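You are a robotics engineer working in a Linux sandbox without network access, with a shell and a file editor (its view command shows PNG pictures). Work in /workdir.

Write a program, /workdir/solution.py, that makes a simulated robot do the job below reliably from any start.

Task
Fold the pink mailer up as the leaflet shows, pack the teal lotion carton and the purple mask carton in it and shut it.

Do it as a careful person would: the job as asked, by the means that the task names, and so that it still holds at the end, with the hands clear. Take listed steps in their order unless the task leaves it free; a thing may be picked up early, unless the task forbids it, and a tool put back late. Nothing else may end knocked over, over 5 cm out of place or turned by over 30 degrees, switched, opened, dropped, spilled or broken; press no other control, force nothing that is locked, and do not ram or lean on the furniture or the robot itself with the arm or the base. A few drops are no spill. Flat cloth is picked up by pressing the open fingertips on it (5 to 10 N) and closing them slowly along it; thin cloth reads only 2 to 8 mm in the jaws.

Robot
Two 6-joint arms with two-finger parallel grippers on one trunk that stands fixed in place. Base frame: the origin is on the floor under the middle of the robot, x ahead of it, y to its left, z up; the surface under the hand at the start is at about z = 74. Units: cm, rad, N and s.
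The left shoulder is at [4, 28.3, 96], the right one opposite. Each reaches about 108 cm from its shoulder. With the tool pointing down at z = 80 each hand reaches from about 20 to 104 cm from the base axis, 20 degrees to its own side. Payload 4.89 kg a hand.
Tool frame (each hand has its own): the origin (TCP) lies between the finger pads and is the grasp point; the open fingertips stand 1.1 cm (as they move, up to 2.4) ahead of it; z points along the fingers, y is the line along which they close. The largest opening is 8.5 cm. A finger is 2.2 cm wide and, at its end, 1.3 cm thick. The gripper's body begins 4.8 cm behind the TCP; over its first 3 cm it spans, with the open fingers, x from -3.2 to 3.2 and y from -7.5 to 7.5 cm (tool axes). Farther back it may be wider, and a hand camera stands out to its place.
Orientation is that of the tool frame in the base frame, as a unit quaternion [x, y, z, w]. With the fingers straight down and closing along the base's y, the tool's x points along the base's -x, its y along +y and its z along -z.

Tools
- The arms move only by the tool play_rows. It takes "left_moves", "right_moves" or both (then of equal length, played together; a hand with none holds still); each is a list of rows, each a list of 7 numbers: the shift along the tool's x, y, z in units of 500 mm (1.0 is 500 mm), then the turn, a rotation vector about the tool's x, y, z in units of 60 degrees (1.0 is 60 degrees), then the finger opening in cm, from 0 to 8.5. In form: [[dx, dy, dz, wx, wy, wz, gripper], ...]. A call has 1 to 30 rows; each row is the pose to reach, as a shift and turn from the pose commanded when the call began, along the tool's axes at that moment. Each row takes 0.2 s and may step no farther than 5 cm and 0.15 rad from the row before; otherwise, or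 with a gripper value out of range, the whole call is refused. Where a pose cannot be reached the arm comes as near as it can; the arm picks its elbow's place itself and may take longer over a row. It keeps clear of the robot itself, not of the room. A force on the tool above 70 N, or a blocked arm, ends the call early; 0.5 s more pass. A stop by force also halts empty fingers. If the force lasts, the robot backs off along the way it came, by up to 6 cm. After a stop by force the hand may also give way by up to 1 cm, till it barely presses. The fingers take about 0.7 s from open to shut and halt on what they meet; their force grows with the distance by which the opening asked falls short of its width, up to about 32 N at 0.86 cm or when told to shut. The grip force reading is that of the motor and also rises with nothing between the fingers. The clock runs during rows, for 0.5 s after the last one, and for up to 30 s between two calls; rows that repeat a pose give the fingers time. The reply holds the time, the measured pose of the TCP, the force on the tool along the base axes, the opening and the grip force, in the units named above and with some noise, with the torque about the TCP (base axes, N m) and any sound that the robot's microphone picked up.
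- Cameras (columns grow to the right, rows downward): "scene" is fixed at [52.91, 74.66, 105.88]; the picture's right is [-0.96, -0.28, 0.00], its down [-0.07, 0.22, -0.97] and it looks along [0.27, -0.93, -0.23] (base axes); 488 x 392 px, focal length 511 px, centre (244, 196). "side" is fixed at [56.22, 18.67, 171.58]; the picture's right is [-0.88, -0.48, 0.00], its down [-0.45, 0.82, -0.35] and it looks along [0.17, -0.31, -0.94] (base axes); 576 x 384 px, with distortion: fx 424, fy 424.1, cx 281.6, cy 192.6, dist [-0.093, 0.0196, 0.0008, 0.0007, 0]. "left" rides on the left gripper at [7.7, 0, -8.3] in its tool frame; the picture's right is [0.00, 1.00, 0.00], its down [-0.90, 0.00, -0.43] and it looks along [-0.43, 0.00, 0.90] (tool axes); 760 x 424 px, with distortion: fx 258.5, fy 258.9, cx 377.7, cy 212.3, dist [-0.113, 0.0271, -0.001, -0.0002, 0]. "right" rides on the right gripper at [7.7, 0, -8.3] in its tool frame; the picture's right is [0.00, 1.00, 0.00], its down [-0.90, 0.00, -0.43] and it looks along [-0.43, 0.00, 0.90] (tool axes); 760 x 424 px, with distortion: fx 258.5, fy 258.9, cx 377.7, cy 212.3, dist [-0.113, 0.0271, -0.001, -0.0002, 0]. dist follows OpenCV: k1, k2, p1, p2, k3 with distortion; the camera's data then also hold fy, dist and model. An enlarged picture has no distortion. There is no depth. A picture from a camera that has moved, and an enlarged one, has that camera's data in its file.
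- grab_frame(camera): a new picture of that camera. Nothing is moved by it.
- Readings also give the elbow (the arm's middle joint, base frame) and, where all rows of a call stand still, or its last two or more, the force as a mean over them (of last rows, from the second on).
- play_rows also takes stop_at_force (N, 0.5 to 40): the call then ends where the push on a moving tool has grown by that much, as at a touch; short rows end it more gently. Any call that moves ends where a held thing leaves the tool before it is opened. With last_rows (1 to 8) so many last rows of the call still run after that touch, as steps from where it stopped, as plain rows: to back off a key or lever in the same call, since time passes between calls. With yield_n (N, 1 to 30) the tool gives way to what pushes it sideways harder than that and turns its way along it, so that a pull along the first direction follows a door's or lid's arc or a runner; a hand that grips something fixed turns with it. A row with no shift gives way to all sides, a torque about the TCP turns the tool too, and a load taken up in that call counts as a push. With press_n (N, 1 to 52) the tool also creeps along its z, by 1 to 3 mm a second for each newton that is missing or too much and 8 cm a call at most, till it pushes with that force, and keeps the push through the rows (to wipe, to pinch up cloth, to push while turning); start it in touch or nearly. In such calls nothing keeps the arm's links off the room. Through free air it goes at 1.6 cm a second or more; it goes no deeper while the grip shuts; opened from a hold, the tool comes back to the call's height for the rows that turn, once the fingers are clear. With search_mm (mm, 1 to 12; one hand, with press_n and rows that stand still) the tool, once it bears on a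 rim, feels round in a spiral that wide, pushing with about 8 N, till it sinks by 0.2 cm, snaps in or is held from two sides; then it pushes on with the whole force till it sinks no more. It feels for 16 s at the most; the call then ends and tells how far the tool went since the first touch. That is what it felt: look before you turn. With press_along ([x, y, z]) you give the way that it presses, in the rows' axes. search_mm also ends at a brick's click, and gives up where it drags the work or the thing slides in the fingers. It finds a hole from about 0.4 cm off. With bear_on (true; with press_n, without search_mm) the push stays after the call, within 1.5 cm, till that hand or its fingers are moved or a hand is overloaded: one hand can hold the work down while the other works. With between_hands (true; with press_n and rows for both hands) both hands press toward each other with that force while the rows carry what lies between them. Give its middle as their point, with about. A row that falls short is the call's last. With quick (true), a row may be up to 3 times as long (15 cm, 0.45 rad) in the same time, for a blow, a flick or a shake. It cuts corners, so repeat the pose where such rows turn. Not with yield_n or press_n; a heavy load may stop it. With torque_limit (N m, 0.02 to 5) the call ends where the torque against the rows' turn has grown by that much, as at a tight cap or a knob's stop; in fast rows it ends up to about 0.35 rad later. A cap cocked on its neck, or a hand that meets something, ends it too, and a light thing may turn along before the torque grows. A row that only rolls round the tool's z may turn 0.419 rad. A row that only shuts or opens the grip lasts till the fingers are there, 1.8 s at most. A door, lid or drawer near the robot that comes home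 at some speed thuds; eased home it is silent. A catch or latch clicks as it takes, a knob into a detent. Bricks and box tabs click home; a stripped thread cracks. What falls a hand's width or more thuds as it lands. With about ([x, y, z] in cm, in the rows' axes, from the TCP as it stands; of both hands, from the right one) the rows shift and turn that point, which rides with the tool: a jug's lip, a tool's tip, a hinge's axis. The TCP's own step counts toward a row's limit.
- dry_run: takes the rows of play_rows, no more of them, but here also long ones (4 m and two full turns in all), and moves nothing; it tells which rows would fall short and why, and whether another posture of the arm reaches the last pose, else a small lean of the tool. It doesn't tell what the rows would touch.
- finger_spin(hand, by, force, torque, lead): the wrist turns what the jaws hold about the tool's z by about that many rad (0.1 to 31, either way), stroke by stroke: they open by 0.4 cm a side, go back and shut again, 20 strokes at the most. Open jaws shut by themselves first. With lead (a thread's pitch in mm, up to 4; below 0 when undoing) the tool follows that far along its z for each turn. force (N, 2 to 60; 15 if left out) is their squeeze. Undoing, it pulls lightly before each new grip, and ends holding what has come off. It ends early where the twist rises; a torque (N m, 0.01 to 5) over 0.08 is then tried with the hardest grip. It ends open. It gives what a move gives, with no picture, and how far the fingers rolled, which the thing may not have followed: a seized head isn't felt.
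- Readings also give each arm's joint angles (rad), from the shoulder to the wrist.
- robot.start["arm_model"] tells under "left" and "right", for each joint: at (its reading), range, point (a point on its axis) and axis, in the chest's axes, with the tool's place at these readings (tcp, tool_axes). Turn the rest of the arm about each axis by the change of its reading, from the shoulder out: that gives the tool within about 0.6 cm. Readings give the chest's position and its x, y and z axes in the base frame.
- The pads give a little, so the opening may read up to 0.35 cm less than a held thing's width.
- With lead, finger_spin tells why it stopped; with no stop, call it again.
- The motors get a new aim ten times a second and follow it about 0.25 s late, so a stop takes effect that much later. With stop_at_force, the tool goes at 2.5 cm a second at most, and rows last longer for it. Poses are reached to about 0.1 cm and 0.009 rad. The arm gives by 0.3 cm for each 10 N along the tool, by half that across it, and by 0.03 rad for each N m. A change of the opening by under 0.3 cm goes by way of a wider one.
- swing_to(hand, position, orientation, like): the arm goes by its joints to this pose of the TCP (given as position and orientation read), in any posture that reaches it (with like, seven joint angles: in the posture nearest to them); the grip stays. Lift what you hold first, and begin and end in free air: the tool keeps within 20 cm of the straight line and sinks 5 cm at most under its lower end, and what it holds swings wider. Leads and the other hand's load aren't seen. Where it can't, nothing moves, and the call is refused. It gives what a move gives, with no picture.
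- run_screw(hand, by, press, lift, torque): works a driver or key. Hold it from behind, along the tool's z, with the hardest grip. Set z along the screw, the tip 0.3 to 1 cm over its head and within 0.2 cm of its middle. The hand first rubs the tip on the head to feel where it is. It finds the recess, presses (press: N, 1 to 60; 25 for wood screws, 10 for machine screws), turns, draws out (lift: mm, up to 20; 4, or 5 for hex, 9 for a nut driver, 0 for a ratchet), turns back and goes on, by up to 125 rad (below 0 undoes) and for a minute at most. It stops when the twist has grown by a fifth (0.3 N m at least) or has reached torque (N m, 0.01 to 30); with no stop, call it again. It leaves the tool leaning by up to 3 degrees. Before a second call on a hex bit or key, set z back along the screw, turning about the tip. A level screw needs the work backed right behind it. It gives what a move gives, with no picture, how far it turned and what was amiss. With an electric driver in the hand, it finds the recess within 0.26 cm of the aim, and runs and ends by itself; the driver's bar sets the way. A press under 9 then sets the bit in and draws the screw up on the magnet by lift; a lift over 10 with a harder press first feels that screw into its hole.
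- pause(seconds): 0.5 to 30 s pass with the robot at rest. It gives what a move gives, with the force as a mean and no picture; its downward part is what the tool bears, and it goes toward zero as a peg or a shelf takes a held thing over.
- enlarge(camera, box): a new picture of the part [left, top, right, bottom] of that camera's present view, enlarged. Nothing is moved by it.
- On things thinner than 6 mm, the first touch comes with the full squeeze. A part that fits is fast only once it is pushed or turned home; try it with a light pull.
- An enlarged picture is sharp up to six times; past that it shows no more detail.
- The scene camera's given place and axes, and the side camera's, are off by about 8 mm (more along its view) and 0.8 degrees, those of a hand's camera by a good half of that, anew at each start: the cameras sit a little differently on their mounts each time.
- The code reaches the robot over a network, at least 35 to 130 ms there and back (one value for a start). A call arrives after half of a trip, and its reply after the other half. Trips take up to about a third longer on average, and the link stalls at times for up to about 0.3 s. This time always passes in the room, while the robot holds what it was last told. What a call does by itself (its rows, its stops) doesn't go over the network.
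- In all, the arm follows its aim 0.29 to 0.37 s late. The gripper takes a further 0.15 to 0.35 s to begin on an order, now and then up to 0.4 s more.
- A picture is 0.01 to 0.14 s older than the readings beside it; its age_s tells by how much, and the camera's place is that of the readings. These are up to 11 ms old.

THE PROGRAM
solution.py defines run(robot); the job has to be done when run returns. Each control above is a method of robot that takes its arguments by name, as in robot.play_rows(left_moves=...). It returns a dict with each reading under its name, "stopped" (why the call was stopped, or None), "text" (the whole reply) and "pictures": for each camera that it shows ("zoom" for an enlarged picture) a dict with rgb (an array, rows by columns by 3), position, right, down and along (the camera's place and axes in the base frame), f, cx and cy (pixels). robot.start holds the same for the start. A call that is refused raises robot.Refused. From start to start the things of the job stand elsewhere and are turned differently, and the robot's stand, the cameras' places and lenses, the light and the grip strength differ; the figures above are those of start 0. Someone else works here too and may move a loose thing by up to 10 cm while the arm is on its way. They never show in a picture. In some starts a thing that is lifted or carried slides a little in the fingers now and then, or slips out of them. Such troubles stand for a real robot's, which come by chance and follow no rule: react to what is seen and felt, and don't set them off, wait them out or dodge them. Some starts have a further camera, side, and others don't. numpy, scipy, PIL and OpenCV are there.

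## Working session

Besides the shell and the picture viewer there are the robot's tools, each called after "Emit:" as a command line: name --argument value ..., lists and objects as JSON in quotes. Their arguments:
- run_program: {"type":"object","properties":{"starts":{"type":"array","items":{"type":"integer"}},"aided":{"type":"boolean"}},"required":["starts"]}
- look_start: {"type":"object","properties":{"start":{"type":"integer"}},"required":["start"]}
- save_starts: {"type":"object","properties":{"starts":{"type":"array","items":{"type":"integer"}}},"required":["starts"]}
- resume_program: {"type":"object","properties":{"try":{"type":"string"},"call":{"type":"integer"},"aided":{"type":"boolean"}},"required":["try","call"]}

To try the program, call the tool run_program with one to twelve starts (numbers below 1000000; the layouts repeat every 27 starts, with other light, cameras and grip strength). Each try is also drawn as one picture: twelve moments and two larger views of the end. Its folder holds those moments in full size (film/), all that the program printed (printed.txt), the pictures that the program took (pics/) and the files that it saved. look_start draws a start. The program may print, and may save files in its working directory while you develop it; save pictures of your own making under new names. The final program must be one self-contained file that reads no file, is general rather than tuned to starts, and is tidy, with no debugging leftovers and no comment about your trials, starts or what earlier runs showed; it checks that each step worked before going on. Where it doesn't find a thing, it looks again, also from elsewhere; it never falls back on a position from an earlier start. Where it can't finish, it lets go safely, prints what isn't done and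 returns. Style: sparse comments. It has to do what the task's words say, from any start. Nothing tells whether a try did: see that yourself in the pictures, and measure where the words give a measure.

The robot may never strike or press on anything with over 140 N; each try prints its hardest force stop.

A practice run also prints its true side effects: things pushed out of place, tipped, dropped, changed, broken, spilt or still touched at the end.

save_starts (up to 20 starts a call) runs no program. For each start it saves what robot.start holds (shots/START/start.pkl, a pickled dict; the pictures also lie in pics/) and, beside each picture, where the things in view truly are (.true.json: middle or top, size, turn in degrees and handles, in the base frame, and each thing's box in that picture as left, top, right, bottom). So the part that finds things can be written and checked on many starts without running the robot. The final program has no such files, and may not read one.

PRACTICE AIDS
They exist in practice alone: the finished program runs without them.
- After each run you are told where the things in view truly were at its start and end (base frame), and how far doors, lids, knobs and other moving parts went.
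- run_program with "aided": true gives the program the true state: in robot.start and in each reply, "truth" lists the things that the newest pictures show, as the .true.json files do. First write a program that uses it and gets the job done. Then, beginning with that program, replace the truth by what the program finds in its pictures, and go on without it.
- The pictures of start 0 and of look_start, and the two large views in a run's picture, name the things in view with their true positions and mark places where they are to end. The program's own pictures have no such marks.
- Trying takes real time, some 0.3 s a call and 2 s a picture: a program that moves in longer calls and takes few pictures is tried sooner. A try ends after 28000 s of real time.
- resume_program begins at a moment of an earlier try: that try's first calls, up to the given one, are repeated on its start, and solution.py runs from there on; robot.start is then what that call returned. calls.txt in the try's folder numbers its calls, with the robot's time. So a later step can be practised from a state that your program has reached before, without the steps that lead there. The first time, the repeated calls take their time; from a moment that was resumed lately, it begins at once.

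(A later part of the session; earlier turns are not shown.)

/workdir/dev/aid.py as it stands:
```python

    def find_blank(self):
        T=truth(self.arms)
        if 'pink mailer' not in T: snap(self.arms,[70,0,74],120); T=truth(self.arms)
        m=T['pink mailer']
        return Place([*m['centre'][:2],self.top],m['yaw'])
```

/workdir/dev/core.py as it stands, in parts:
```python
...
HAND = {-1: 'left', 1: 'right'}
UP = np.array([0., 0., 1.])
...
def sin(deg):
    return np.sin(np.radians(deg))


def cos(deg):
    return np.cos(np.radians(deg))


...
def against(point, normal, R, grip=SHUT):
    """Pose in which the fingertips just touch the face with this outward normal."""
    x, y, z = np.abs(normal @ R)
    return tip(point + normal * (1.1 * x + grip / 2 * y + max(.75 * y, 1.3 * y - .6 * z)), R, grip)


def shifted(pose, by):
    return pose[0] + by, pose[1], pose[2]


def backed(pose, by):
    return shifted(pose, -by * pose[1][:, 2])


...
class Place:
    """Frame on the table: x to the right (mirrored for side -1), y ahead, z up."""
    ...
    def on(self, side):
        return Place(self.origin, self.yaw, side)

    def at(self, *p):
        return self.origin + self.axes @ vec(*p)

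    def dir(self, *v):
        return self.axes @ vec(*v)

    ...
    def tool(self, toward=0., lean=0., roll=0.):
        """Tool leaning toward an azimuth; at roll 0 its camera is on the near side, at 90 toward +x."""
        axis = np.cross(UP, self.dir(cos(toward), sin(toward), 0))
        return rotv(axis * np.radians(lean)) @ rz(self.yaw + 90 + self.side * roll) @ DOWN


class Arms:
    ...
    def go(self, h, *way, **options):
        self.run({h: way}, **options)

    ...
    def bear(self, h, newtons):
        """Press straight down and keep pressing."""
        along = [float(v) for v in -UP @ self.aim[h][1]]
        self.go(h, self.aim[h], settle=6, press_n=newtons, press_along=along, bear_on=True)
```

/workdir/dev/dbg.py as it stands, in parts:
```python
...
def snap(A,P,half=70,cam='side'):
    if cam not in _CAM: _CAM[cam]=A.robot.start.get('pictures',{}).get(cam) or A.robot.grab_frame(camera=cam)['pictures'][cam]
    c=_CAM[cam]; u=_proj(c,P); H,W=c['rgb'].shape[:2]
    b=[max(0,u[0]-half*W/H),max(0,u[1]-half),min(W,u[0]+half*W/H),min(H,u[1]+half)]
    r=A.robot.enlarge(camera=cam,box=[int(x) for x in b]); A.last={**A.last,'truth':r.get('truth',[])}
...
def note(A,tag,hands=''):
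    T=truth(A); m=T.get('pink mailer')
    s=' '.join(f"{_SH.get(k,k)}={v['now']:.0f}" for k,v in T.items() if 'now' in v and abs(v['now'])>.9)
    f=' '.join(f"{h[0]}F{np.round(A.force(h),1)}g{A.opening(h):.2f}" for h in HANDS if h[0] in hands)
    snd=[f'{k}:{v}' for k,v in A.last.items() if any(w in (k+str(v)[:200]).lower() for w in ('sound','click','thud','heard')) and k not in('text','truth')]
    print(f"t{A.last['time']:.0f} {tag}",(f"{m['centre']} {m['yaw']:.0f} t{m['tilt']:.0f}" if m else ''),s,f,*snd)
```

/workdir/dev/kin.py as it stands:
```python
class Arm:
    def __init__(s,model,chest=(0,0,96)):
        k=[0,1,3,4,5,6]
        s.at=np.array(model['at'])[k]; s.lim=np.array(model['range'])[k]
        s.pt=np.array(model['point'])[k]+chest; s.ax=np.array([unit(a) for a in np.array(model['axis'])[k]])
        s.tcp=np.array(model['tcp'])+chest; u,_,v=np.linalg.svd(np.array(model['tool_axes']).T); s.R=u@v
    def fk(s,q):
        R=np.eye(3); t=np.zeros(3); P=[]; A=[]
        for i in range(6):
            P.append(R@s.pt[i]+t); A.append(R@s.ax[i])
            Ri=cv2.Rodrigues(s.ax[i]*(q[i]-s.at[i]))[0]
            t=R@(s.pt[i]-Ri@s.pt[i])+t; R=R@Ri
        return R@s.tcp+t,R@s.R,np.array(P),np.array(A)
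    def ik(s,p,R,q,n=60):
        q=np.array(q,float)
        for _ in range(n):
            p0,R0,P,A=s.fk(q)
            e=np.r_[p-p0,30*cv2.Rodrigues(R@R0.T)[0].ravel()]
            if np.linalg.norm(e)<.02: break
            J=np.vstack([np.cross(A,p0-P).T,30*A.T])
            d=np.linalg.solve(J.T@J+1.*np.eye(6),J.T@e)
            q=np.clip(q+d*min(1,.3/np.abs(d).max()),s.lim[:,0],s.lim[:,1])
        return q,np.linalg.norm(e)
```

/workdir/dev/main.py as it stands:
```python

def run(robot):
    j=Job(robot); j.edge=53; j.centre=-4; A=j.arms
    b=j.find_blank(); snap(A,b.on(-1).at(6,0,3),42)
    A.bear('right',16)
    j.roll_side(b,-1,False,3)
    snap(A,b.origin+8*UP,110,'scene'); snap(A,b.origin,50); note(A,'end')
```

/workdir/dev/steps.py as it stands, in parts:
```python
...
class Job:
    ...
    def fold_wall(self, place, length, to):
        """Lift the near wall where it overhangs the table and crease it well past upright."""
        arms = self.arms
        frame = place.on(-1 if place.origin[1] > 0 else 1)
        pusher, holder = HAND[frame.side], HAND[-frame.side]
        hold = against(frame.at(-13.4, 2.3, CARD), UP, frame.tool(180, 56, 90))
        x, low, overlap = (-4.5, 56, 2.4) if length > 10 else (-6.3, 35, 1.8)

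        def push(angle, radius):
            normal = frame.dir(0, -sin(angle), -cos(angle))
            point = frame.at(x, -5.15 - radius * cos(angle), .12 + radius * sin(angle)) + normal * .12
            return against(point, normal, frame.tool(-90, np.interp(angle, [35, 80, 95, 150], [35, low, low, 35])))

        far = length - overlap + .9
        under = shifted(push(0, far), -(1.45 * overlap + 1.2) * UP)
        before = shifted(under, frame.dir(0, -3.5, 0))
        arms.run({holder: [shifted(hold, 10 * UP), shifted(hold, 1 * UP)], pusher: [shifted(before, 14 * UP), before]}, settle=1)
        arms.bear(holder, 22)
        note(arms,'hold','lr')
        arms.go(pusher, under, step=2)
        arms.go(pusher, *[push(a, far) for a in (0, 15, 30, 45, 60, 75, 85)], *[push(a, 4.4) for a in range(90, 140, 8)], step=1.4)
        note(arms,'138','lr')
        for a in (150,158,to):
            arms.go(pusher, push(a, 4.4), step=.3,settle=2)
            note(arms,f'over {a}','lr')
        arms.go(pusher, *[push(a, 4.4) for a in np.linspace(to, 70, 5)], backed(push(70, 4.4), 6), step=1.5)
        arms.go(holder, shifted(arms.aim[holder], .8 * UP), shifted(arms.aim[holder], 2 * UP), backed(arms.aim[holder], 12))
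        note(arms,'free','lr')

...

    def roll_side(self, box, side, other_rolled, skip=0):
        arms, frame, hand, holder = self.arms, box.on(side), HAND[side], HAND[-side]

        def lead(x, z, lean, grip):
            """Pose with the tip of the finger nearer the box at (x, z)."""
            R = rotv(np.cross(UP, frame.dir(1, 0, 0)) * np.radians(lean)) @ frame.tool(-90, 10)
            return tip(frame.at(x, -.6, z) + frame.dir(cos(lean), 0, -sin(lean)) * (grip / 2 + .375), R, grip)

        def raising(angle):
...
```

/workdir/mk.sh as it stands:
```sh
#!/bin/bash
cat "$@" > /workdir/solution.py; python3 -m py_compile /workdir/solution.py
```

```bash
cd /workdir; ls runs/022_start5 runs/022_start5/pics; cat runs/022_start5/printed.txt; tail -30 runs/022_start5/calls.txt | cut -c1-200; cat chk.py; cat ck2.py; cat mont.py
```

```text
runs/022_start5:
calls.txt
film
film.png
pics
printed.txt
solution.py

runs/022_start5/pics:
120_side.json
120_side.png
121_zoom.json
121_zoom.png
129_zoom.json
129_zoom.png
132_scene.json
132_scene.png
133_zoom.json
133_zoom.png
134_zoom.json
134_zoom.png
t218 tuck 155 [61.8, -4.2, 74.1] -86 t0 li=96 lt=57 lo=89 lfe=90 F=91 lbe=89 rfe=80 rbe=81 B=73 rt=1 lF[-1.6  1.   4.9]g2.79 rF[-2.   0.8 16.8]g0.27
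t220 tuck 172 [61.9, -4.2, 74.2] -86 t0 li=112 lt=53 lo=90 lfe=90 F=91 lbe=89 rfe=80 rbe=81 B=73 rt=1 lF[ 1.5 -2.6  2.7]g1.95 rF[-2.4 -0.3 16.6]g0.27
t222 tuck 180 [61.8, -4.2, 74.1] -86 t0 li=122 lt=50 lo=90 lfe=90 F=91 lbe=90 rfe=80 rbe=81 B=74 rt=1 lF[ 1.6 -3.7  3.1]g1.39 rF[-1.7  0.7 16.8]g0.27
t224 squeezed [61.8, -4.2, 74.1] -86 t0 li=123 lo=90 lt=54 lfe=90 F=91 lbe=90 rfe=80 rbe=81 B=74 rt=1 lF[ 0.8 -0.3  2.7]g1.02 rF[-1.6  0.8 16.9]g0.27
t226 opened [61.9, -4.2, 74.1] -86 t0 li=118 lt=42 lo=90 lfe=90 F=91 lbe=89 rfe=80 rbe=81 B=74 rt=1 lF[ 0.8 -2.5  3.3]g3.08 rF[-1.6  0.9 16.6]g0.27
t228 end [61.9, -4.1, 74.2] -86 t0 F=91 rfe=80 li=70 lt=34 lfe=90 rbe=81 lbe=82 lo=52 B=74 
71 178.8 s play_rows
72 183.9 s play_rows
73 186.3 s play_rows
74 189.4 s play_rows
75 189.5 s enlarge
76 191.8 s play_rows
77 193.5 s play_rows
78 195.0 s play_rows
79 196.5 s play_rows
80 198.6 s play_rows
81 202.3 s play_rows
82 204.0 s play_rows
83 206.1 s play_rows
84 209.1 s play_rows
85 212.0 s play_rows
86 214.3 s play_rows
87 214.4 s grab_frame
88 214.5 s enlarge
89 216.6 s play_rows
90 218.1 s play_rows
91 219.2 s play_rows
92 220.3 s play_rows
93 222.2 s play_rows
94 224.4 s play_rows
95 224.4 s enlarge
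96 226.2 s play_rows
97 227.6 s play_rows
98 227.7 s grab_frame
99 227.8 s enlarge
100 227.9 s enlarge
exec(open('/workdir/dev/lib0.py').read()); exec(open('/workdir/dev/kin.py').read())
_st=pickle.load(open('/workdir/shots/0/start.pkl','rb'))
ARM={h:Arm(_st['arm_model'][h]) for h in HANDS}
def mir(P): return [(-x,y) for x,y in P]
POLY={'base':[(-8.82,-5.15),(8.82,-5.15),(8.82,5.15),(-8.82,5.15)],
 'front':[(-8.49,-5.15),(8.49,-5.15),(8.49,-11.2),(-8.49,-11.2)],'back':[(-8.49,5.15),(8.49,5.15),(8.49,11.24),(-8.49,11.24)],
 'lid':[(-7.7,11.24),(7.7,11.24),(7.7,21.2),(-7.7,21.2)],'tuck':[(-7.4,21.2),(7.4,21.2),(7.2,25.3),(6.5,26.3),(5.5,26.6),(-5.5,26.6),(-6.5,26.3),(-7.2,25.3)]}
HINGE={'front':('base',(0,-5.15),(-1,0)),'back':('base',(0,5.15),(1,0)),'lid':('back',(0,11.24),(1,0)),'tuck':('lid',(0,21.2),(1,0))}
for s,n in ((1,'R'),(-1,'L')):
    f=(lambda P:P) if s>0 else mir
    POLY['fear'+n]=f([(8.49,-5.45),(12.8,-5.45),(13.05,-5.75),(13.05,-9.5),(10.8,-10.9),(8.49,-11.1)])
    POLY['bear'+n]=f([(8.49,5.45),(12.8,5.45),(13.05,5.75),(13.05,9.5),(10.8,10.9),(8.49,11.1)])
    POLY['out'+n]=f([(8.82,-5.25),(14.92,-5.25),(14.92,5.25),(8.82,5.25)])
    POLY['top'+n]=f([(14.92,-4.92),(15.6,-4.92),(15.6,4.92),(14.92,4.92)])
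    POLY['in'+n]=f([(15.6,-4.92),(21.45,-4.65),(21.7,0),(21.45,4.65),(15.6,4.92)])
    POLY['wing'+n]=f([(7.7,11.4),(9.3,12.1),(10.8,13.2),(12,14.6),(12.6,16),(12.6,18.7),(7.7,20.7)])
    for k,p,x in (('fear','front',8.49),('bear','back',8.49),('out','base',8.82),('top','out'+n,14.92),('in','top'+n,15.6),('wing','lid',7.7)):
        HINGE[k+n]=(p,(s*x,0),(0,-s))
def xf(name,A):
    if name=='base': return np.eye(3),np.array([0,0,.12])
    par,pv,ax=HINGE[name]; R0,t0=xf(par,A); pv=np.array([*pv,0.])
    R=rotv(np.array([*ax,0.])*np.radians(A.get(name,A.get(name[:-1],0))))
    return R0@R,R0@(pv-R@pv)+t0
def _samp(P,d=.4):
    P=np.array(P); o=[]
    for a,b in zip(P,np.roll(P,-1,0)): o+=list(np.linspace(a,b,int(np.linalg.norm(b-a)/d)+2))
    for x in np.arange(P[:,0].min(),P[:,0].max(),.7):
        for y in np.arange(P[:,1].min(),P[:,1].max(),.7):
            if cv2.pointPolygonTest(P.astype(np.float32),(float(x),float(y)),False)>0: o.append((x,y))
    return np.c_[np.array(o),np.zeros(len(o))]
SAMP={k:_samp(v) for k,v in POLY.items()}
def card(A):
    o={}
    for k in POLY: R,t=xf(k,A); o[k]=SAMP[k]@R.T+t
    return o
def boxes(g):
    t=tiplen(g); B=[]
    def add(n,x,y,z,R=np.eye(3)): B.append((n,np.array([sum(x),sum(y),sum(z)])/2,np.abs([x[1]-x[0],y[1]-y[0],z[1]-z[0]])/2,R))
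    for s in (1,-1):
        add('pad',(-1.1,1.1),(s*g/2,s*(g/2+.75)),(t-3.75,t)); add('fing',(-1.1,1.1),(s*(g/2+.6),s*(g/2+1.3)),(t-4.4,t-.6))
        add('knob',(-1.3,1.3),(s*(g/2+.3),s*(g/2+3.1)),(t-5.9,t-4.5))
        a=np.array([0,s*(g/2+.7),t-4.4]); b=np.array([0,s*1.32,-7.7]); B.append(('link',(a+b)/2,np.array([1.75,.62,3.3]),frame(a-b,[0,1,0])))
        add('coup',(-1.9,1.9),(s*5.9,s*7.5),(-9.4,-3.4))
    add('drv',(-.9,.9),(-7,7),(-9.2,-7.4)); add('palm',(-1.9,1.9),(-2.2,2.2),(-7,-4.8)); add('palm',(-1.9,1.9),(-3.7,3.7),(-10,-6.5))
    add('body',(-3.75,3.75),(-2,2),(-21,-10)); add('body',(-2,2),(-3.75,3.75),(-21,-10)); add('body',(-3,3),(-3,3),(-21,-10))
    add('cam',(6.6,9.8),(-1.5,1.5),(-11.6,-8.4)); add('cam',(3.7,7),(-.5,.5),(-12.6,-10.6)); add('box',(-5.4,-3.2),(-1.7,1.7),(-12.1,-8.4))
    return B
_G=np.array([(i,j,k) for i in(-1,0,1) for j in(-1,0,1) for k in(-1,-.5,0,.5,1)],float)
def gpts(p,R,g): return np.vstack([(_G*h)@Rb.T+c for n,c,h,Rb in boxes(g)])@R.T+p
def sdf(P,p,R,g,skip=()):
    L=(P-p)@R; best=(99,'',0)
    for n,c,h,Rb in boxes(g):
        if n in skip: continue
        q=np.abs((L-c)@Rb)-h; d=np.linalg.norm(np.maximum(q,0),axis=1)+np.minimum(q.max(1),0)
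        i=d.argmin()
        if d[i]<best[0]: best=(d[i],n,i)
    return best
def clear(A,pose,touch=(),C=None):
    C=C or card(A); o=[]
    for k,P in C.items():
        d,n,_=sdf(P,*pose,skip=('pad','fing') if k in touch else ()); o.append((round(d-.12,1),n+'-'+k))
    p,R,g=pose
    o.append(min((round(((_G*h)@Rb.T+c).dot(R[2]).min()+p[2],1),n+'-table') for n,c,h,Rb in boxes(g) if n not in('pad','fing')))
    return sorted((float(a),b) for a,b in o)
def world(pose,c,yaw=-90):
    M=rz(yaw); return np.array([c[0],c[1],74.])+M@pose[0],M@pose[1],pose[2]
def solve(h,pose,q=None):
    a=ARM[h]; q=a.at if q is None else q; p0,R0,_,_=a.fk(q); rv=Rot.from_matrix(R0.T@pose[1]).as_rotvec()
    for t in (.25,.5,.75,1): q,e=a.ik(p0+(pose[0]-p0)*t,R0@rotv(rv*t),q,25)
    return q,e
def spheres(h,q):
    p,R,P,A=ARM[h].fk(q); w=p-24.2*R[:,2]; o=[]
    def cap(a,b,r):
        for x in np.linspace(a,b,int(np.linalg.norm(a-b)/2)+2): o.append([*x,r])
    cap(p-20*R[:,2],p-26.5*R[:,2],4.2); cap(w,P[4],4.2); d=unit(P[4]-w); cap(P[4],P[4]+2*d,4.2)
    e=unit(P[3]-P[4]); cap(P[4],P[3]+2*e,4.2); cap(P[3],P[2],4.5)
    return np.array(o)
def between(pl,pr,ql,qr):
    d1=min(sdf(gpts(*pl),*pr)[:2],sdf(gpts(*pr),*pl)[:2]); a,b=spheres('left',ql),spheres('right',qr)
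    d2=(np.linalg.norm(a[:,None,:3]-b[None,:,:3],axis=2)-a[:,None,3]-b[None,:,3]).min()
    return round(float(min(d1[0],d2,sdf(a[:,:3],*pr)[0]-4.2,sdf(b[:,:3],*pl)[0]-4.2)),1)
def draw(scenes,out='/workdir/m.png',k=11):
    rows=[]
    for A,poses in scenes:
        ims=[]
        for ex,ey,o in (([1,0,0],[0,1,0],(24,20)),([1,0,0],[0,0,1],(24,30)),([0,1,0],[0,0,1],(24,30))):
            im=np.full((36*k,48*k,3),255,np.uint8)
            f=lambda P:np.c_[(P@ex+o[0])*k,(o[1]-P@ey)*k].round().astype(np.int32)
            if ey[2]: cv2.line(im,(0,30*k),(48*k,30*k),(0,0,0),1)
            for (p,R,g),col in zip(poses,((200,80,0),(0,140,0),(0,120,200))):
                for n,c,h,Rb in boxes(g): cv2.polylines(im,[cv2.convexHull(f(((_G*h)@Rb.T+c)@R.T+p))],True,col,1)
            for n,P in POLY.items():
                R,t=xf(n,A); cv2.polylines(im,[f(np.c_[np.array(P),np.zeros(len(P))]@R.T+t)],True,(120,0,255),1,cv2.LINE_AA)
            ims.append(im)
        rows.append(np.hstack(ims))
    cv2.imwrite(out,np.vstack(rows))
def lean(az,tilt,roll=0):
    """Tool leaning by tilt toward azimuth az (deg, 0=+x right, -90=robot); roll 0: camera on the upper side."""
    a,t=np.radians([az,tilt]); z=-np.array([np.cos(a)*np.sin(t),np.sin(a)*np.sin(t),np.cos(t)])
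    return frame(z,[-np.sin(a),np.cos(a),0])@rz(roll)
if 0:
    A=dict(front=90,back=78,bearR=100,fearR=80)
    pr=tip(np.array([9,1,2.]),lean(-20,50),0); pl=tip(np.array([-3,-5.15,3.]),lean(180,40),.24)
    print(lean(0,45),lean(180,45))
    print(clear(A,pr,('bearR',))[:4],clear(A,pl,('front',))[:4])
    wl,wr=world(pl,(76,0)),world(pr,(76,0)); ql,el=solve('left',wl); qr,er=solve('right',wr); print(ql,el,qr,er,between(wl,wr,ql,qr))
    draw([(A,[pl,pr])])
exec(open('/workdir/chk.py').read()); _tip=tip
exec(open('/workdir/dev/core.py').read())
F=Place([0,0,0],0)
def rep(tag,A,pose,touch=(),other=None,c=(70,0),n=3):
    s=''
    if other is not None:
        wl,wr=world(other,c),world(pose,c); ql,el=solve('left',wl); qr,er=solve('right',wr); s=f'hands {between(wl,wr,ql,qr)} ik {el:.1f} {er:.1f}'
    print(tag,clear(A,pose,touch)[:n],s)
import sys,glob
from PIL import Image, ImageDraw
def mont(files,out,cols=3,w=None):
    ims=[Image.open(f).convert('RGB') for f in files]
    if w: ims=[i.resize((w,int(i.height*w/i.width)),Image.LANCZOS) for i in ims]
    W=max(i.width for i in ims);H=max(i.height for i in ims)
    M=Image.new('RGB',(W*cols,H*((len(ims)+cols-1)//cols)))
    for k,(i,f) in enumerate(zip(ims,files)):
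        ImageDraw.Draw(i).text((3,3),f.split('/')[-1][:-4],fill=(255,255,0))
        M.paste(i,(W*(k%cols),H*(k//cols)))
    M.save(out)
if __name__=='__main__':
    mont(sys.argv[3:],'/workdir/m.png',int(sys.argv[1]),int(sys.argv[2]) or None)
```

```bash
cd /workdir; python3 mont.py 2 700 runs/022_start5/pics/121_zoom.png runs/022_start5/pics/129_zoom.png runs/022_start5/pics/133_zoom.png runs/022_start5/pics/134_zoom.png
```

```text
(no output)
```

View /workdir/m.png

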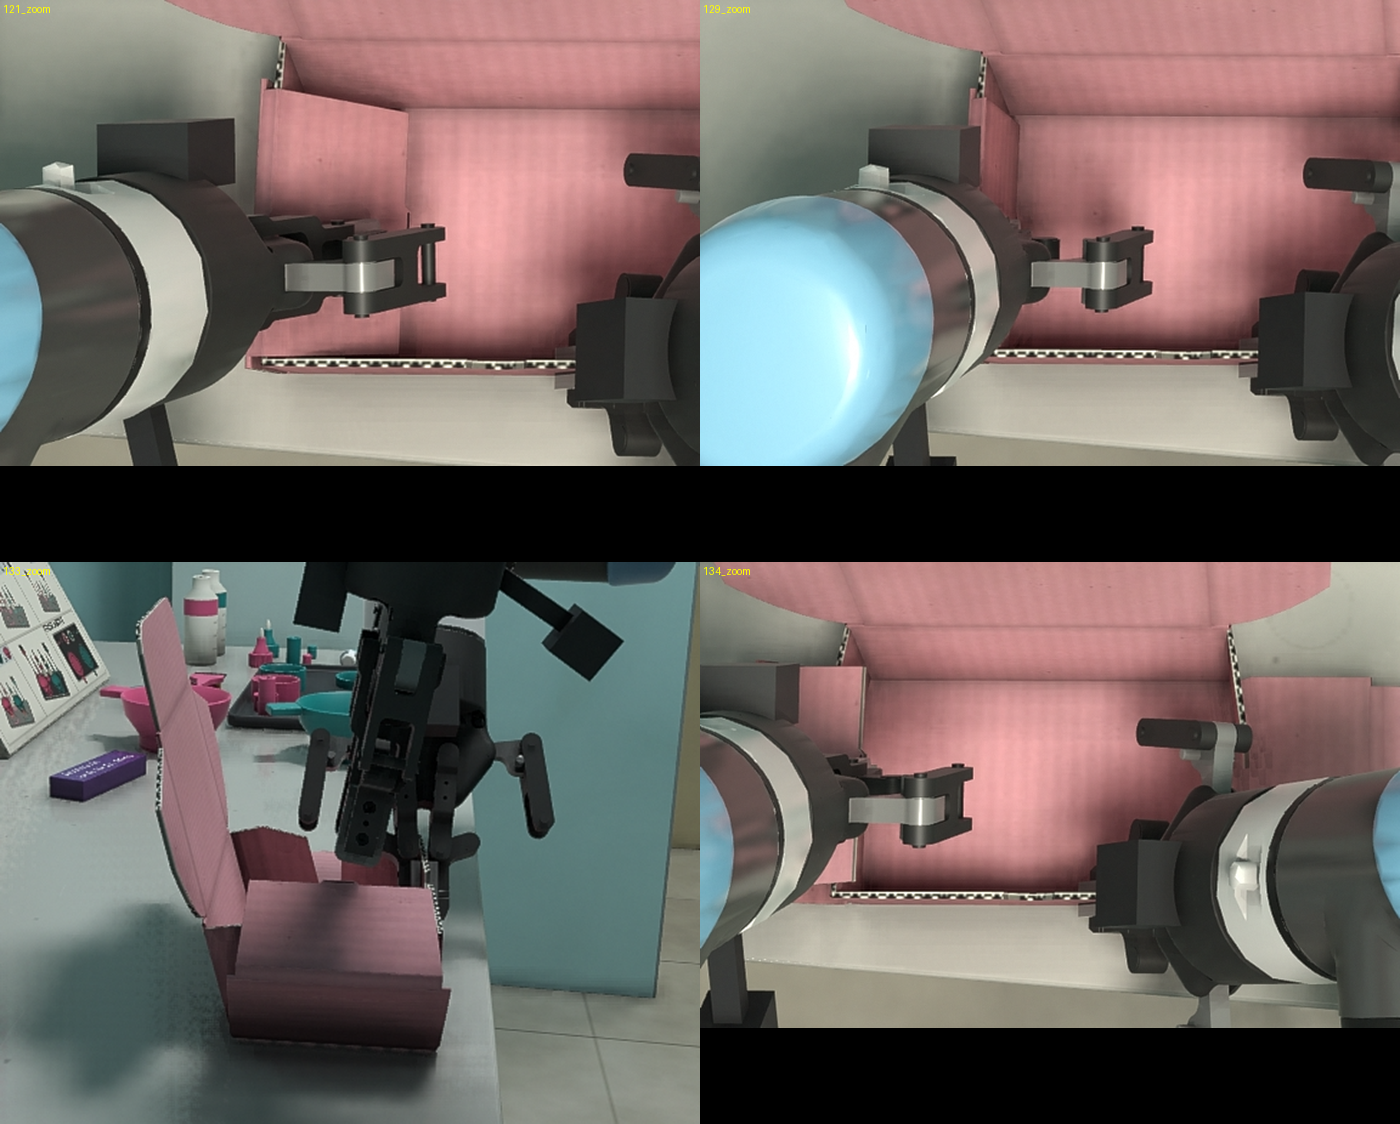

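```bash
cd /workdir; cat runs/021_start5/printed.txt | cut -c1-220; sed -n 44,90p runs/021_start5/calls.txt | tr '\n' ';'
```

```text
pinch 0.29
t115 held [61.6, -4.1, 74.2] -86 t0 F=80 lfe=-5 B=79 lt=1 lbe=-7 rfe=-5 L=1 rbe=-7 lF[-2.5  0.5 12.9]g0.29 rF[-0.1  0.  -0. ]g0.00
t128 back ear over [61.6, -4.1, 74.1] -86 t0 rbe=150 F=80 lfe=-5 B=71 rfe=-5 rt=1 L=1 lt=1 lF[-2.2  1.  12.8]g0.29 rF[-0.5 -0.2  0.3]g0.00
t130 back ear free [61.6, -4.1, 74.2] -86 t0 F=80 rt=1 rbe=81 lfe=-5 rfe=-5 B=70 lt=1 lbe=-7 lF[-3.3  0.5 13.6]g0.29 rF[-0.1 -0.1  0.4]g0.00
t142 front ear over [61.5, -4.2, 74.2] -87 t0 rfe=171 F=80 lfe=-5 rbe=81 rt=1 B=70 lt=1 lbe=-7 lF[-3.6  2.4 17.5]g0.32 rF[ 0.3 -0.1  0.2]g0.00
t145 front ear free [61.6, -4.1, 74.2] -86 t0 F=80 lfe=-5 rfe=72 rt=1 rbe=81 B=70 lt=1 lbe=-7 lF[-3.2 -0.1 14.7]g0.32 rF[ 0.  -0.5 -1.3]g0.00
pinch 0.29
t160 held [61.6, -4.1, 74.1] -86 t0 F=80 rfe=72 rbe=81 B=70 rt=1 lfe=-5 lbe=-7 lF[-0.  -0.1 -0.1]g0.00 rF[-2.8  0.  13. ]g0.29
t173 back ear over [61.7, -4.1, 74.1] -86 t0 lbe=155 F=80 rfe=72 B=73 lfe=-5 lt=1 rbe=81 lF[-0.7  0.5  0.1]g0.00 rF[-1.9 -0.6 14. ]g0.29
t176 back ear free [61.7, -4.1, 74.2] -86 t0 F=80 lt=1 lbe=83 rfe=72 lfe=-5 rbe=81 B=72 rt=1 lF[ 0.2 -0.3 -0.8]g0.00 rF[-1.5  0.8 12.3]g0.29
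t187 front ear over [61.6, -4.1, 74.2] -85 t0 lfe=171 F=80 rfe=72 lbe=83 lt=1 rbe=81 B=72 rt=1 lF[ 0.7 -0.4  0.9]g0.00 rF[-2.2 -3.7 14.7]g0.31
t190 front ear free [61.6, -4.1, 74.2] -86 t0 F=80 rfe=72 lfe=76 rbe=81 lt=1 lbe=83 B=72 rt=1 lF[0.5 0.7 0.1]g0.00 rF[-0.8 -4.  13.5]g0.31
t194 tilted [61.6, -4.3, 76.0] -86 t8 F=76 rfe=72 ro=4 rbe=81 lt=1 B=72 lfe=76 rt=2 lbe=83 ri=1 lF[-0.3  0.5  0.1]g0.00 rF[-0.2  0.4 -0.1]g0.29
t199 down [61.7, -4.2, 74.2] -86 t0 li=7 F=80 rfe=72 lt=8 lo=15 rbe=81 lfe=76 B=72 rt=1 lbe=83 lF[-0.1  0.5 -0.7]g0.00 rF[-1.8 -1.2 16.3]g0.29
t203 up [61.7, -4.2, 74.2] -86 t0 F=80 li=5 lt=6 rfe=72 lo=87 lfe=89 lbe=88 rbe=81 B=72 rt=1 lF[-0.6  1.3  0.4]g5.55 rF[-1.  0. 15.]g0.29
t206 front upright [61.7, -4.2, 74.2] -86 t0 F=91 li=5 lt=6 rfe=72 lo=87 lfe=89 lbe=88 rbe=81 B=72 rt=1 lF[0.1 0.6 0. ]g5.55 rF[-2.3 -2.3 15.8]g0.30
t210 tuck 45 [61.7, -4.2, 74.1] -86 t0 li=13 lt=33 F=91 rfe=72 lo=90 lfe=90 lbe=92 rbe=81 B=72 rt=1 lF[-0.5  1.6  0.6]g5.55 rF[-1.3 -2.2 14.8]g0.29
t212 tuck 90 [61.7, -4.2, 74.1] -86 t0 lt=66 li=27 F=91 lo=90 lfe=90 rfe=72 lbe=98 rbe=81 B=73 lF[0.  1.  2.2]g4.98 rF[-1.3 -2.4 14.7]g0.29
t215 tuck 135 [61.7, -4.2, 74.1] -86 t0 lt=61 li=75 lo=90 lfe=90 F=91 lbe=94 rfe=72 rbe=81 B=73 rt=1 lF[ 0.4 -0.7  2.4]g3.83 rF[-1.7  0.5 14.7]g0.29
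Traceback (most recent call last):
  File "solution.py", line 450, in run
    j.roll_side(j.find_blank(),-1,False)
    ~~~~~~~~~~~^^^^^^^^^^^^^^^^^^^^^^^^^
  File "solution.py", line 426, in roll_side
    arms.go(hand, *[tucking(a) for a in part], step=.5, settle=2)
    ~~~~~~~^^^^^^^^^^^^^^^^^^^^^^^^^^^^^^^^^^^^^^^^^^^^^^^^^^^^^^
  File "solution.py", line 173, in go
    self.run({h: way}, **options)
    ~~~~~~~~^^^^^^^^^^^^^^^^^^^^^
  File "solution.py", line 170, in run
    raise Trouble(f'a move was stopped: {stopped}')
<run_path>.Trouble: a move was stopped: stopped in row 4 (left hand): the held thing left the tool; the commanded pose is now the measured one
44 107.0 s grab_frame;45 107.0 s enlarge;46 106.1 s enlarge;47 110.8 s play_rows;48 112.8 s play_rows;49 114.8 s play_rows;50 114.9 s grab_frame;51 115.0 s enlarge;52 120.0 s play_rows;53 126.7 s play_rows;54 127.6 s play_rows;55 130.5 s play_rows;56 134.0 s play_rows;57 139.1 s play_rows;58 141.7 s play_rows;59 144.8 s play_rows;60 146.5 s play_rows;61 148.0 s play_rows;62 151.3 s play_rows;63 156.2 s play_rows;64 158.1 s play_rows;65 160.2 s play_rows;66 160.3 s enlarge;67 165.0 s play_rows;68 171.7 s play_rows;69 172.6 s play_rows;70 175.5 s play_rows;71 179.0 s play_rows;72 184.1 s play_rows;73 186.6 s play_rows;74 189.7 s play_rows;75 189.7 s enlarge;76 192.1 s play_rows;77 193.7 s play_rows;78 195.2 s play_rows;79 196.8 s play_rows;80 198.9 s play_rows;81 202.6 s play_rows;82 204.3 s play_rows;83 206.3 s play_rows;84 209.5 s play_rows;85 212.4 s play_rows;86 214.7 s play_rows;87 216.2 s play_rows;
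```

```bash
cd /workdir; python3 - <<'E'
s=open('dev/steps.py').read()
s=s.replace('''    def roll_side(self''','''    def right_back_wall(self, box, side):
        """Push the lid from behind until the back wall stands upright."""
        arms, frame, hand = self.arms, box.on(side), HAND[side]

        def push(angle):
            normal = frame.dir(0, sin(angle), -cos(angle))
            return against(frame.at(10.8, 5.15 + 11 * cos(angle), 11 * sin(angle)) + normal * .12, normal, frame.tool(0, 50, 90))

        outside = frame.dir(5, 0, 2)
        arms.go(hand, shifted(push(58), outside), push(58), *[push(a) for a in (70, 80, 90, 96)], step=2.5, settle=1)
        note(arms,'back wall pushed','lr')
        arms.go(hand, push(80), shifted(push(80), outside), step=2.5)
        note(arms,'back wall free','lr')

    def roll_side(self''')
open('dev/steps.py','w').write(s)
open('dev/main.py','w').write('''
def run(robot):
    j=Job(robot); j.edge=53; j.centre=-4; A=j.arms
    b=j.find_blank(); snap(A,b.on(-1).at(6,0,3),42)
    A.bear('right',16)
    j.right_back_wall(b,-1)
    j.roll_side(b,-1,False)
    snap(A,b.origin+8*UP,110,'scene'); snap(A,b.origin,50); note(A,'end')
''')
E
./mk.sh dev/core.py dev/dbg.py dev/steps.py dev/aid.py dev/main.py
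```

```text
(no output)
```

Emit:
resume_program --try "runs/021_start5" --call 74 --aided true

```text
start 5: the program ran to its end; ended at 236 s after 26 calls; force stops 0; side effects: care box front is still touched; picture: runs/023_start5/film.png
truly, at the start (base frame, cm): pink mailer middle [76.1, -19.8, 74.1], turned 76.0 degrees; teal lotion carton middle [84.9, 19.5, 74.9], turned -20.0 degrees; pink mailer inside top [75.7, -19.7, 74.3], turned 76.0 degrees; purple mask carton middle [84.9, -42.8, 74.9], turned -107.0 degrees; pink mailer right lid wing middle [62.6, -6.3, 74.1], turned to 0.0 degrees (shut 90.0, open 0.0); pink mailer right back ear middle [70.8, -7.5, 74.1], turned to 0.0 degrees (shut 90.0, open 0.0); pink mailer right inner wall middle [80.5, -1.8, 74.1], turned to -0.0 degrees (shut 90.0, open 0.0); pink mailer right wall top middle [79.7, -5.0, 74.1], turned to -0.0 degrees (shut 90.0, open 0.0); pink mailer left lid wing middle [58.0, -25.6, 74.1], turned to 0.0 degrees (shut 90.0, open 0.0); pink mailer tuck flap middle [52.9, -14.2, 74.1], turned to -0.0 degrees (shut 90.0, open 0.0); pink mailer lid middle [60.3, -16.0, 74.1], turned to -0.0 degrees (shut 90.0, open 0.0); pink mailer right outer wall middle [78.9, -8.3, 74.1], turned to -0.0 degrees (shut 90.0, open 0.0); pink mailer left back ear middle [65.7, -28.4, 74.1], turned to 0.0 degrees (shut 90.0, open 0.0); pink mailer back wall middle [68.1, -17.9, 74.1], turned to -0.0 degrees (shut 90.0, open 0.0); pink mailer left inner wall middle [71.7, -37.9, 74.1], turned to -0.0 degrees (shut 90.0, open 0.0); pink mailer left wall top middle [72.5, -34.7, 74.1], turned to -0.0 degrees (shut 90.0, open 0.0)
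truly, at the end (base frame, cm): pink mailer middle [61.8, -4.1, 74.2], turned -86.0 degrees; teal lotion carton middle [84.9, 19.5, 74.9], turned -20.0 degrees; pink mailer inside top [62.2, -4.1, 74.3], turned -86.0 degrees; purple mask carton middle [84.9, -42.8, 74.9], turned -107.0 degrees; pink mailer front wall middle [56.7, -4.5, 77.2], turned to 90.6 degrees (shut 90.0, open 0.0); pink mailer right front ear middle [59.5, -13.2, 77.0], turned to 79.9 degrees (shut 90.0, open 0.0); pink mailer left inner wall middle [61.2, 5.8, 80.9], turned to 61.2 degrees (shut 90.0, open 0.0); pink mailer left lid wing middle [68.0, 6.2, 85.1], turned to 0.1 degrees (shut 90.0, open 0.0); pink mailer left wall top middle [61.0, 8.5, 79.3], turned to 40.7 degrees (shut 90.0, open 0.0); pink mailer left front ear middle [58.4, 4.2, 77.0], turned to 89.4 degrees (shut 90.0, open 0.0); pink mailer right back ear middle [65.8, -12.7, 77.4], turned to 80.8 degrees (shut 90.0, open 0.0); pink mailer left back ear middle [64.6, 4.9, 77.4], turned to 82.2 degrees (shut 90.0, open 0.0); pink mailer left outer wall middle [61.1, 6.6, 76.6], turned to 51.4 degrees (shut 90.0, open 0.0); pink mailer right outer wall middle [62.6, -16.0, 74.2], turned to 0.8 degrees (shut 90.0, open 0.0); pink mailer back wall middle [67.5, -3.8, 77.2], turned to 80.8 degrees (shut 90.0, open 0.0); pink mailer lid middle [68.7, -3.7, 85.1], turned to 0.7 degrees (shut 90.0, open 0.0)
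truly, parts that move: pink mailer right lid wing turns from 90 (shut) to 0 (open) degrees: 0 at the start, 0 to 0.1 on the way, 0.1 at the end; pink mailer right back ear turns from 90 (shut) to 0 (open) degrees: 0 at the start, -7.3 to 150.6 on the way, 80.8 at the end; pink mailer right inner wall turns from 90 (shut) to 0 (open) degrees: -0 at the start, -0 to 0.1 on the way, 0.1 at the end; pink mailer right wall top turns from 90 (shut) to 0 (open) degrees: -0 at the start, -0 to 1.6 on the way, 1.2 at the end; pink mailer left lid wing turns from 90 (shut) to 0 (open) degrees: 0 at the start, 0 to 3 on the way, 0.1 at the end; pink mailer tuck flap turns from 90 (shut) to 0 (open) degrees: -0 at the start, -0 to -0 on the way, -0 at the end; pink mailer lid turns from 90 (shut) to 0 (open) degrees: -0 at the start, -0 to 1 on the way, 0.7 at the end; pink mailer right outer wall turns from 90 (shut) to 0 (open) degrees: -0 at the start, -0 to 3.9 on the way, 0.8 at the end
t197 back wall pushed [61.7, -4.2, 74.9] -86 t9 left lid wing=3 F=88 rfe=80 rbe=81 lbe=82 ro=2 B=92 lo=1 lt=1 rt=1 lfe=71 lF[-0.1  0.3 -1. ]g0.00 rF[-0.4  0.3 17. ]g0.26
t199 back wall free [61.8, -4.2, 74.2] -86 t0 F=80 rfe=80 rbe=81 B=82 lfe=71 rt=1 lbe=82 lF[-0.2  0.1  0.2]g0.00 rF[-0.6  0.  17.1]g0.26
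t204 tilted [61.8, -4.3, 75.9] -86 t8 F=76 rfe=80 rbe=81 ro=4 lt=1 B=81 lfe=71 rt=2 lbe=82 lF[-0.2 -0.5 -0.4]g0.00 rF[ 0.3 -0.4 -0.2]g0.26
t210 down [61.8, -4.2, 74.2] -86 t0 li=8 F=80 rfe=80 lt=8 lo=15 rbe=81 B=80 lfe=71 lbe=82 rt=1 lF[-0.   0.6 -0.5]g0.00 rF[-1.2 -0.2 15.6]g0.26
t214 up [61.8, -4.2, 74.2] -86 t0 F=80 li=5 rfe=80 lt=6 lo=87 lfe=89 lbe=89 rbe=81 B=79 rt=1 lF[-0.5  0.6  0. ]g5.57 rF[-0.6 -1.5 15.8]g0.26
t217 front upright [61.8, -4.2, 74.2] -86 t0 F=91 li=5 rfe=80 lt=6 lo=87 lfe=89 lbe=89 rbe=81 B=79 rt=1 lF[0.1 0.7 0.1]g5.57 rF[-1.7  0.4 15.4]g0.26
t220 tuck 45 [61.8, -4.2, 74.2] -86 t0 li=13 F=91 lt=32 rfe=80 lo=90 lfe=90 lbe=90 rbe=81 B=79 lF[0.4 1.5 0.6]g5.57 rF[-1.2  0.5 14.7]g0.26
t223 tuck 90 [61.8, -4.2, 74.1] -86 t0 lt=62 li=31 F=91 lo=90 lfe=90 rfe=80 lbe=91 rbe=81 B=80 lF[0.1 0.8 2.5]g5.00 rF[-1.  -2.2 14.4]g0.26
t226 tuck 135 [61.8, -4.2, 74.1] -86 t0 lt=71 li=65 lo=89 lfe=90 F=91 lbe=89 rfe=80 rbe=81 B=80 lF[ 0.1 -0.8  1.8]g3.79 rF[-1.8  1.  15.7]g0.26
t227 tuck 155 [61.8, -4.2, 74.1] -86 t0 lt=75 li=79 lo=88 lfe=90 F=91 lbe=89 rfe=80 rbe=81 B=80 lF[ 0.8 -1.1  1.2]g2.70 rF[-1.5 -0.7 15.8]g0.26
t229 tuck 172 [61.8, -4.2, 74.1] -86 t0 li=97 lt=75 lo=89 lfe=89 F=91 lbe=89 rfe=80 rbe=81 B=80 rt=1 lF[ 1.1 -2.4  0.6]g1.68 rF[-1.8 -1.8 16.5]g0.26
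t230 tuck 180 [61.8, -4.2, 74.1] -86 t0 li=106 lo=90 lt=70 lfe=90 F=91 lbe=90 rfe=80 rbe=81 B=80 rt=1 lF[ 0.8 -6.9  1.9]g1.21 rF[-1.6  1.3 15.6]g0.26
t231 squeezed [61.8, -4.1, 74.1] -86 t0 li=111 lo=90 lt=69 lfe=90 F=91 lbe=90 rfe=80 rbe=81 B=81 rt=1 lF[-0.4 -5.   2.3]g0.93 rF[-1.3  1.1 14.6]g0.26
t234 opened [61.8, -4.1, 74.1] -86 t0 li=99 lo=89 lt=65 lfe=89 F=91 lbe=89 rfe=80 rbe=81 B=81 rt=1 lF[ 0.4 -0.8  0. ]g3.03 rF[-1.3  1.  14.7]g0.26
t236 end [61.8, -4.1, 74.2] -86 t0 F=91 rfe=80 li=61 lt=41 lfe=89 rbe=81 lbe=82 lo=51 B=81
```

```bash
cd /workdir; python3 - <<'E'
s=open('dev/steps.py').read()
s=s.replace('''        for a in (150,158,to):
            arms.go(pusher, push(a, 4.4), step=.3,settle=2)
            note(arms,f'over {a}','lr')
''','''        for a in to:
            arms.go(pusher, push(140, 4.4), step=1.5)
            arms.go(pusher, push(a, 4.4), step=.3,settle=2)
            note(arms,f'over {a}','lr')
            arms.go(pusher, *[push(a, 4.4) for a in np.linspace(a, 60, 6)], step=1, settle=3)
            note(arms,f'  free','lr')
            if a!=to[-1]: arms.go(pusher, *[push(a, 4.4) for a in np.linspace(60, 140, 6)], step=1.5)
''').replace("arms.go(pusher, *[push(a, 4.4) for a in np.linspace(to, 70, 5)], backed(push(70, 4.4), 6), step=1.5)","arms.go(pusher, backed(push(60, 4.4), 6), step=1.5)")
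open('dev/steps.py','w').write(s)
open('dev/main.py','w').write('''
def run(robot):
    j=Job(robot); j.edge=53; j.centre=-4; A=j.arms
    b=j.find_blank(); snap(A,b.origin,70)
    j.fold_wall(Place(b.origin,b.yaw-180),21.45,(165,165,165,172,179,186,193,200))
    snap(A,b.origin+8*UP,110,'scene'); snap(A,b.origin,50); note(A,'end')
''')
E
./mk.sh dev/core.py dev/dbg.py dev/steps.py dev/aid.py dev/main.py; sed -n '/^def run/,$p' runs/018_start5/solution.py
```

```text
def run(robot):
    j=Job(robot); j.edge=53; j.centre=-4; A=j.arms
    if A.opening('left')>8: A.both([(*A.aim['left'][:2],SHUT)],[(*A.aim['right'][:2],SHUT)])
    b=j.bring_to_edge()
    snap(A,b.origin,90)
    j.fold_wall(Place(b.origin,b.yaw-180),21.45,165)
    snap(A,b.origin,90); t=truth(A)['tuck flap']; p=vec(*t['pivot']); 
    j.turn_round(j.find_blank(),p+5.4*unit(vec(*t['centre'])-p))
    b=j.find_blank(); snap(A,b.origin,70); note(A,'placed')
    j.fold_wall(b,6.05,165)
    j.stand_by()
    snap(A,b.origin+8*UP,110,'scene'); snap(A,b.origin,70); note(A,'end')
```

Emit:
resume_program --try "runs/015_start5" --call 9 --aided true

```text
start 5: the program ran to its end; ended at 124 s after 43 calls; force stops 0; side effects: none; picture: runs/024_start5/film.png
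truly, at the start (base frame, cm): pink mailer middle [76.1, -19.8, 74.1], turned 76.0 degrees; teal lotion carton middle [84.9, 19.5, 74.9], turned -20.0 degrees; pink mailer inside top [75.7, -19.7, 74.3], turned 76.0 degrees; purple mask carton middle [84.9, -42.8, 74.9], turned -107.0 degrees; pink mailer right lid wing middle [62.6, -6.3, 74.1], turned to 0.0 degrees (shut 90.0, open 0.0); pink mailer right back ear middle [70.8, -7.5, 74.1], turned to 0.0 degrees (shut 90.0, open 0.0); pink mailer right inner wall middle [80.5, -1.8, 74.1], turned to -0.0 degrees (shut 90.0, open 0.0); pink mailer right wall top middle [79.7, -5.0, 74.1], turned to -0.0 degrees (shut 90.0, open 0.0); pink mailer left lid wing middle [58.0, -25.6, 74.1], turned to 0.0 degrees (shut 90.0, open 0.0); pink mailer tuck flap middle [52.9, -14.2, 74.1], turned to -0.0 degrees (shut 90.0, open 0.0); pink mailer lid middle [60.3, -16.0, 74.1], turned to -0.0 degrees (shut 90.0, open 0.0); pink mailer right outer wall middle [78.9, -8.3, 74.1], turned to -0.0 degrees (shut 90.0, open 0.0); pink mailer left back ear middle [65.7, -28.4, 74.1], turned to 0.0 degrees (shut 90.0, open 0.0); pink mailer back wall middle [68.1, -17.9, 74.1], turned to -0.0 degrees (shut 90.0, open 0.0); pink mailer left inner wall middle [71.7, -37.9, 74.1], turned to -0.0 degrees (shut 90.0, open 0.0); pink mailer left wall top middle [72.5, -34.7, 74.1], turned to -0.0 degrees (shut 90.0, open 0.0)
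truly, at the end (base frame, cm): pink mailer middle [70.7, -4.7, 74.2], turned 94.0 degrees; teal lotion carton middle [84.9, 19.5, 74.9], turned -20.0 degrees; pink mailer inside top [70.3, -4.7, 74.3], turned 94.0 degrees; purple mask carton middle [84.9, -42.8, 74.9], turned -107.0 degrees; pink mailer right inner wall middle [69.4, 13.9, 74.2], turned to 0.1 degrees (shut 90.0, open 0.0); pink mailer right lid wing middle [64.9, 4.9, 85.3], turned to 0.1 degrees (shut 90.0, open 0.0); pink mailer lid middle [65.5, -5.0, 85.2], turned to 0.6 degrees (shut 90.0, open 0.0); pink mailer right back ear middle [64.0, 5.5, 77.1], turned to -20.2 degrees (shut 90.0, open 0.0); pink mailer back wall middle [65.5, -5.0, 77.2], turned to 89.9 degrees (shut 90.0, open 0.0); pink mailer right wall top middle [69.6, 10.6, 74.2], turned to 1.3 degrees (shut 90.0, open 0.0); pink mailer tuck flap middle [65.7, -5.0, 92.9], turned to 1.1 degrees (shut 90.0, open 0.0); pink mailer right outer wall middle [69.8, 7.2, 74.2], turned to -0.0 degrees (shut 90.0, open 0.0); pink mailer right front ear middle [78.0, 6.6, 74.2], turned to 0.2 degrees (shut 90.0, open 0.0); pink mailer left lid wing middle [66.2, -14.9, 85.2], turned to 0.1 degrees (shut 90.0, open 0.0); pink mailer left back ear middle [65.5, -15.7, 77.1], turned to -20.2 degrees (shut 90.0, open 0.0); clamp bar middle [73.0, 39.8, 75.4], turned 0.0 degrees
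truly, parts that move: pink mailer right lid wing turns from 90 (shut) to 0 (open) degrees: 0 at the start, 0 to 0.1 on the way, 0.1 at the end; pink mailer right back ear turns from 90 (shut) to 0 (open) degrees: 0 at the start, -37.9 to 0.1 on the way, -20.2 at the end; pink mailer right inner wall turns from 90 (shut) to 0 (open) degrees: -0 at the start, -0 to 0.1 on the way, 0.1 at the end; pink mailer right wall top turns from 90 (shut) to 0 (open) degrees: -0 at the start, -0.1 to 1.3 on the way, 1.3 at the end; pink mailer left lid wing turns from 90 (shut) to 0 (open) degrees: 0 at the start, 0 to 0.2 on the way, 0.1 at the end; pink mailer tuck flap turns from 90 (shut) to 0 (open) degrees: -0 at the start, -0 to 2.2 on the way, 1.1 at the end; pink mailer lid turns from 90 (shut) to 0 (open) degrees: -0 at the start, -0 to 7.9 on the way, 0.6 at the end; pink mailer right outer wall turns from 90 (shut) to 0 (open) degrees: -0 at the start, -0.1 to -0 on the way, -0 at the end
t30 hold [69.6, -4.7, 74.2] 90 t0 rt=1 lF[-4.1 -0.6 15.2]g0.00 rF[ 0.   0.2 -0.1]g0.00
t42 138 [69.9, -4.7, 74.2] 91 t0 rt=1 B=136 rbe=-2 T=1 lbe=-1 lF[-2.8 -1.4 20.8]g0.00 rF[-3.9  2.   2.3]g0.00
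t45 over 165 [70.2, -4.7, 74.1] 92 t0 rt=1 B=146 rbe=-18 T=1 lbe=-18 lF[ 1.8 -0.6 21.7]g0.00 rF[-11.6  -1.3  19.4]g0.00
t49   free [70.2, -4.7, 74.2] 92 t0 rt=1 B=78 rbe=-6 T=1 lbe=-6 lF[ 0.4 -0.4 23.3]g0.00 rF[-0.2  0.3 -0.4]g0.00
t55 over 165 [70.2, -4.7, 74.1] 92 t0 rt=1 B=146 rbe=-20 lbe=-20 T=1 lF[ 2.1 -0.8 21.7]g0.00 rF[-12.5  -3.8  18.3]g0.00
t58   free [70.2, -4.7, 74.2] 92 t0 rt=1 B=82 rbe=-7 T=1 lbe=-7 lF[ 0.6 -0.8 20.9]g0.00 rF[-0.   0.1 -0.7]g0.00
t64 over 165 [70.3, -4.7, 74.1] 92 t0 rt=1 B=146 rbe=-20 lbe=-20 T=1 lF[ 2.4 -0.2 22.1]g0.00 rF[-13.   -4.   17.3]g0.00
t68   free [70.3, -4.7, 74.2] 92 t0 rt=1 B=84 rbe=-8 T=1 lbe=-8 lF[ 0.8 -0.3 23. ]g0.00 rF[-0.   0.2 -0.5]g0.00
t74 over 172 [70.4, -4.7, 74.1] 92 t0 rt=1 B=147 rbe=-22 lbe=-22 T=1 lF[ 2.8 -0.2 21.3]g0.00 rF[-13.7  -3.8  23. ]g0.00
t78   free [70.4, -4.7, 74.2] 93 t0 rt=1 B=85 rbe=-9 T=1 lbe=-9 lF[ 1.1 -0.2 23. ]g0.00 rF[-0.2  0.2 -0.3]g0.00
t84 over 179 [70.6, -4.6, 74.1] 93 t0 rt=1 B=148 rbe=-25 lbe=-25 T=1 lF[ 4.1  1.1 20.9]g0.00 rF[-15.5  -6.2  29.2]g0.00
t88   free [70.6, -4.6, 74.2] 93 t0 rt=1 B=86 rbe=-10 T=1 lbe=-10 lF[ 1.9  1.4 23. ]g0.00 rF[-0.2  0.  -0.5]g0.00
t94 over 186 [70.7, -4.6, 74.1] 93 t0 rt=1 B=150 rbe=-28 lbe=-28 T=1 lF[ 4.6  1.7 21.4]g0.00 rF[-20.   -8.9  36.4]g0.00
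t98   free [70.7, -4.6, 74.2] 93 t0 rt=1 B=88 rbe=-12 T=1 lbe=-12 lF[ 2.   2.1 23. ]g0.00 rF[-0.4 -0.2 -0.5]g0.00
t105 over 193 [70.7, -4.6, 74.1] 93 t0 rt=1 B=151 rbe=-32 lbe=-32 T=1 lF[ 5.5  1.7 21.9]g0.00 rF[-22.9  -7.3  43.6]g0.00
t109   free [70.7, -4.6, 74.2] 94 t0 rt=1 rbe=-15 B=89 T=1 lbe=-15 lF[ 1.9  2.1 22.6]g0.00 rF[ 0.1  0.  -0.2]g0.00
t116 over 200 [70.7, -4.6, 74.1] 94 t0 rt=1 B=152 rbe=-38 lbe=-38 T=1 lF[ 5.5  1.3 21.5]g0.00 rF[-24.   -8.6  48.9]g0.00
t120   free [70.8, -4.6, 74.2] 94 t0 rt=1 rbe=-20 B=90 T=1 lbe=-20 lF[ 2.2  1.6 22.6]g0.00 rF[-0.3  0.2 -0.1]g0.00
t124 free [70.7, -4.7, 74.2] 94 t0 rbe=-20 B=90 rt=1 T=1 lbe=-20 lF[0.4 0.1 0.4]g0.00 rF[ 0.1  0.3 -0.2]g0.00
t124 end [70.7, -4.7, 74.2] 94 t0 rbe=-20 B=90 rt=1 T=1 lbe=-20
```

```bash
cd /workdir; python3 - <<'E'
s=open('dev/steps.py').read()
s=s.replace('''        for a in to:
''','''        for a,w in to:
''').replace('''            note(arms,f'over {a}','lr')
''','''            arms.last=arms.robot.pause(seconds=w)
            note(arms,f'over {a} {w}','lr')
''').replace("if a!=to[-1]:","if (a,w)!=to[-1]:")
open('dev/steps.py','w').write(s)
open('dev/main.py','w').write('''
def run(robot):
    j=Job(robot); j.edge=53; j.centre=-4; A=j.arms
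    b=j.find_blank(); snap(A,b.origin,70)
    j.fold_wall(Place(b.origin,b.yaw-180),21.45,((165,10),(165,20),(165,30),(165,.5),(165,.6),(165,.7)))
    snap(A,b.origin+8*UP,110,'scene'); snap(A,b.origin,50); note(A,'end')
''')
E
./mk.sh dev/core.py dev/dbg.py dev/steps.py dev/aid.py dev/main.py
```

```text
(no output)
```

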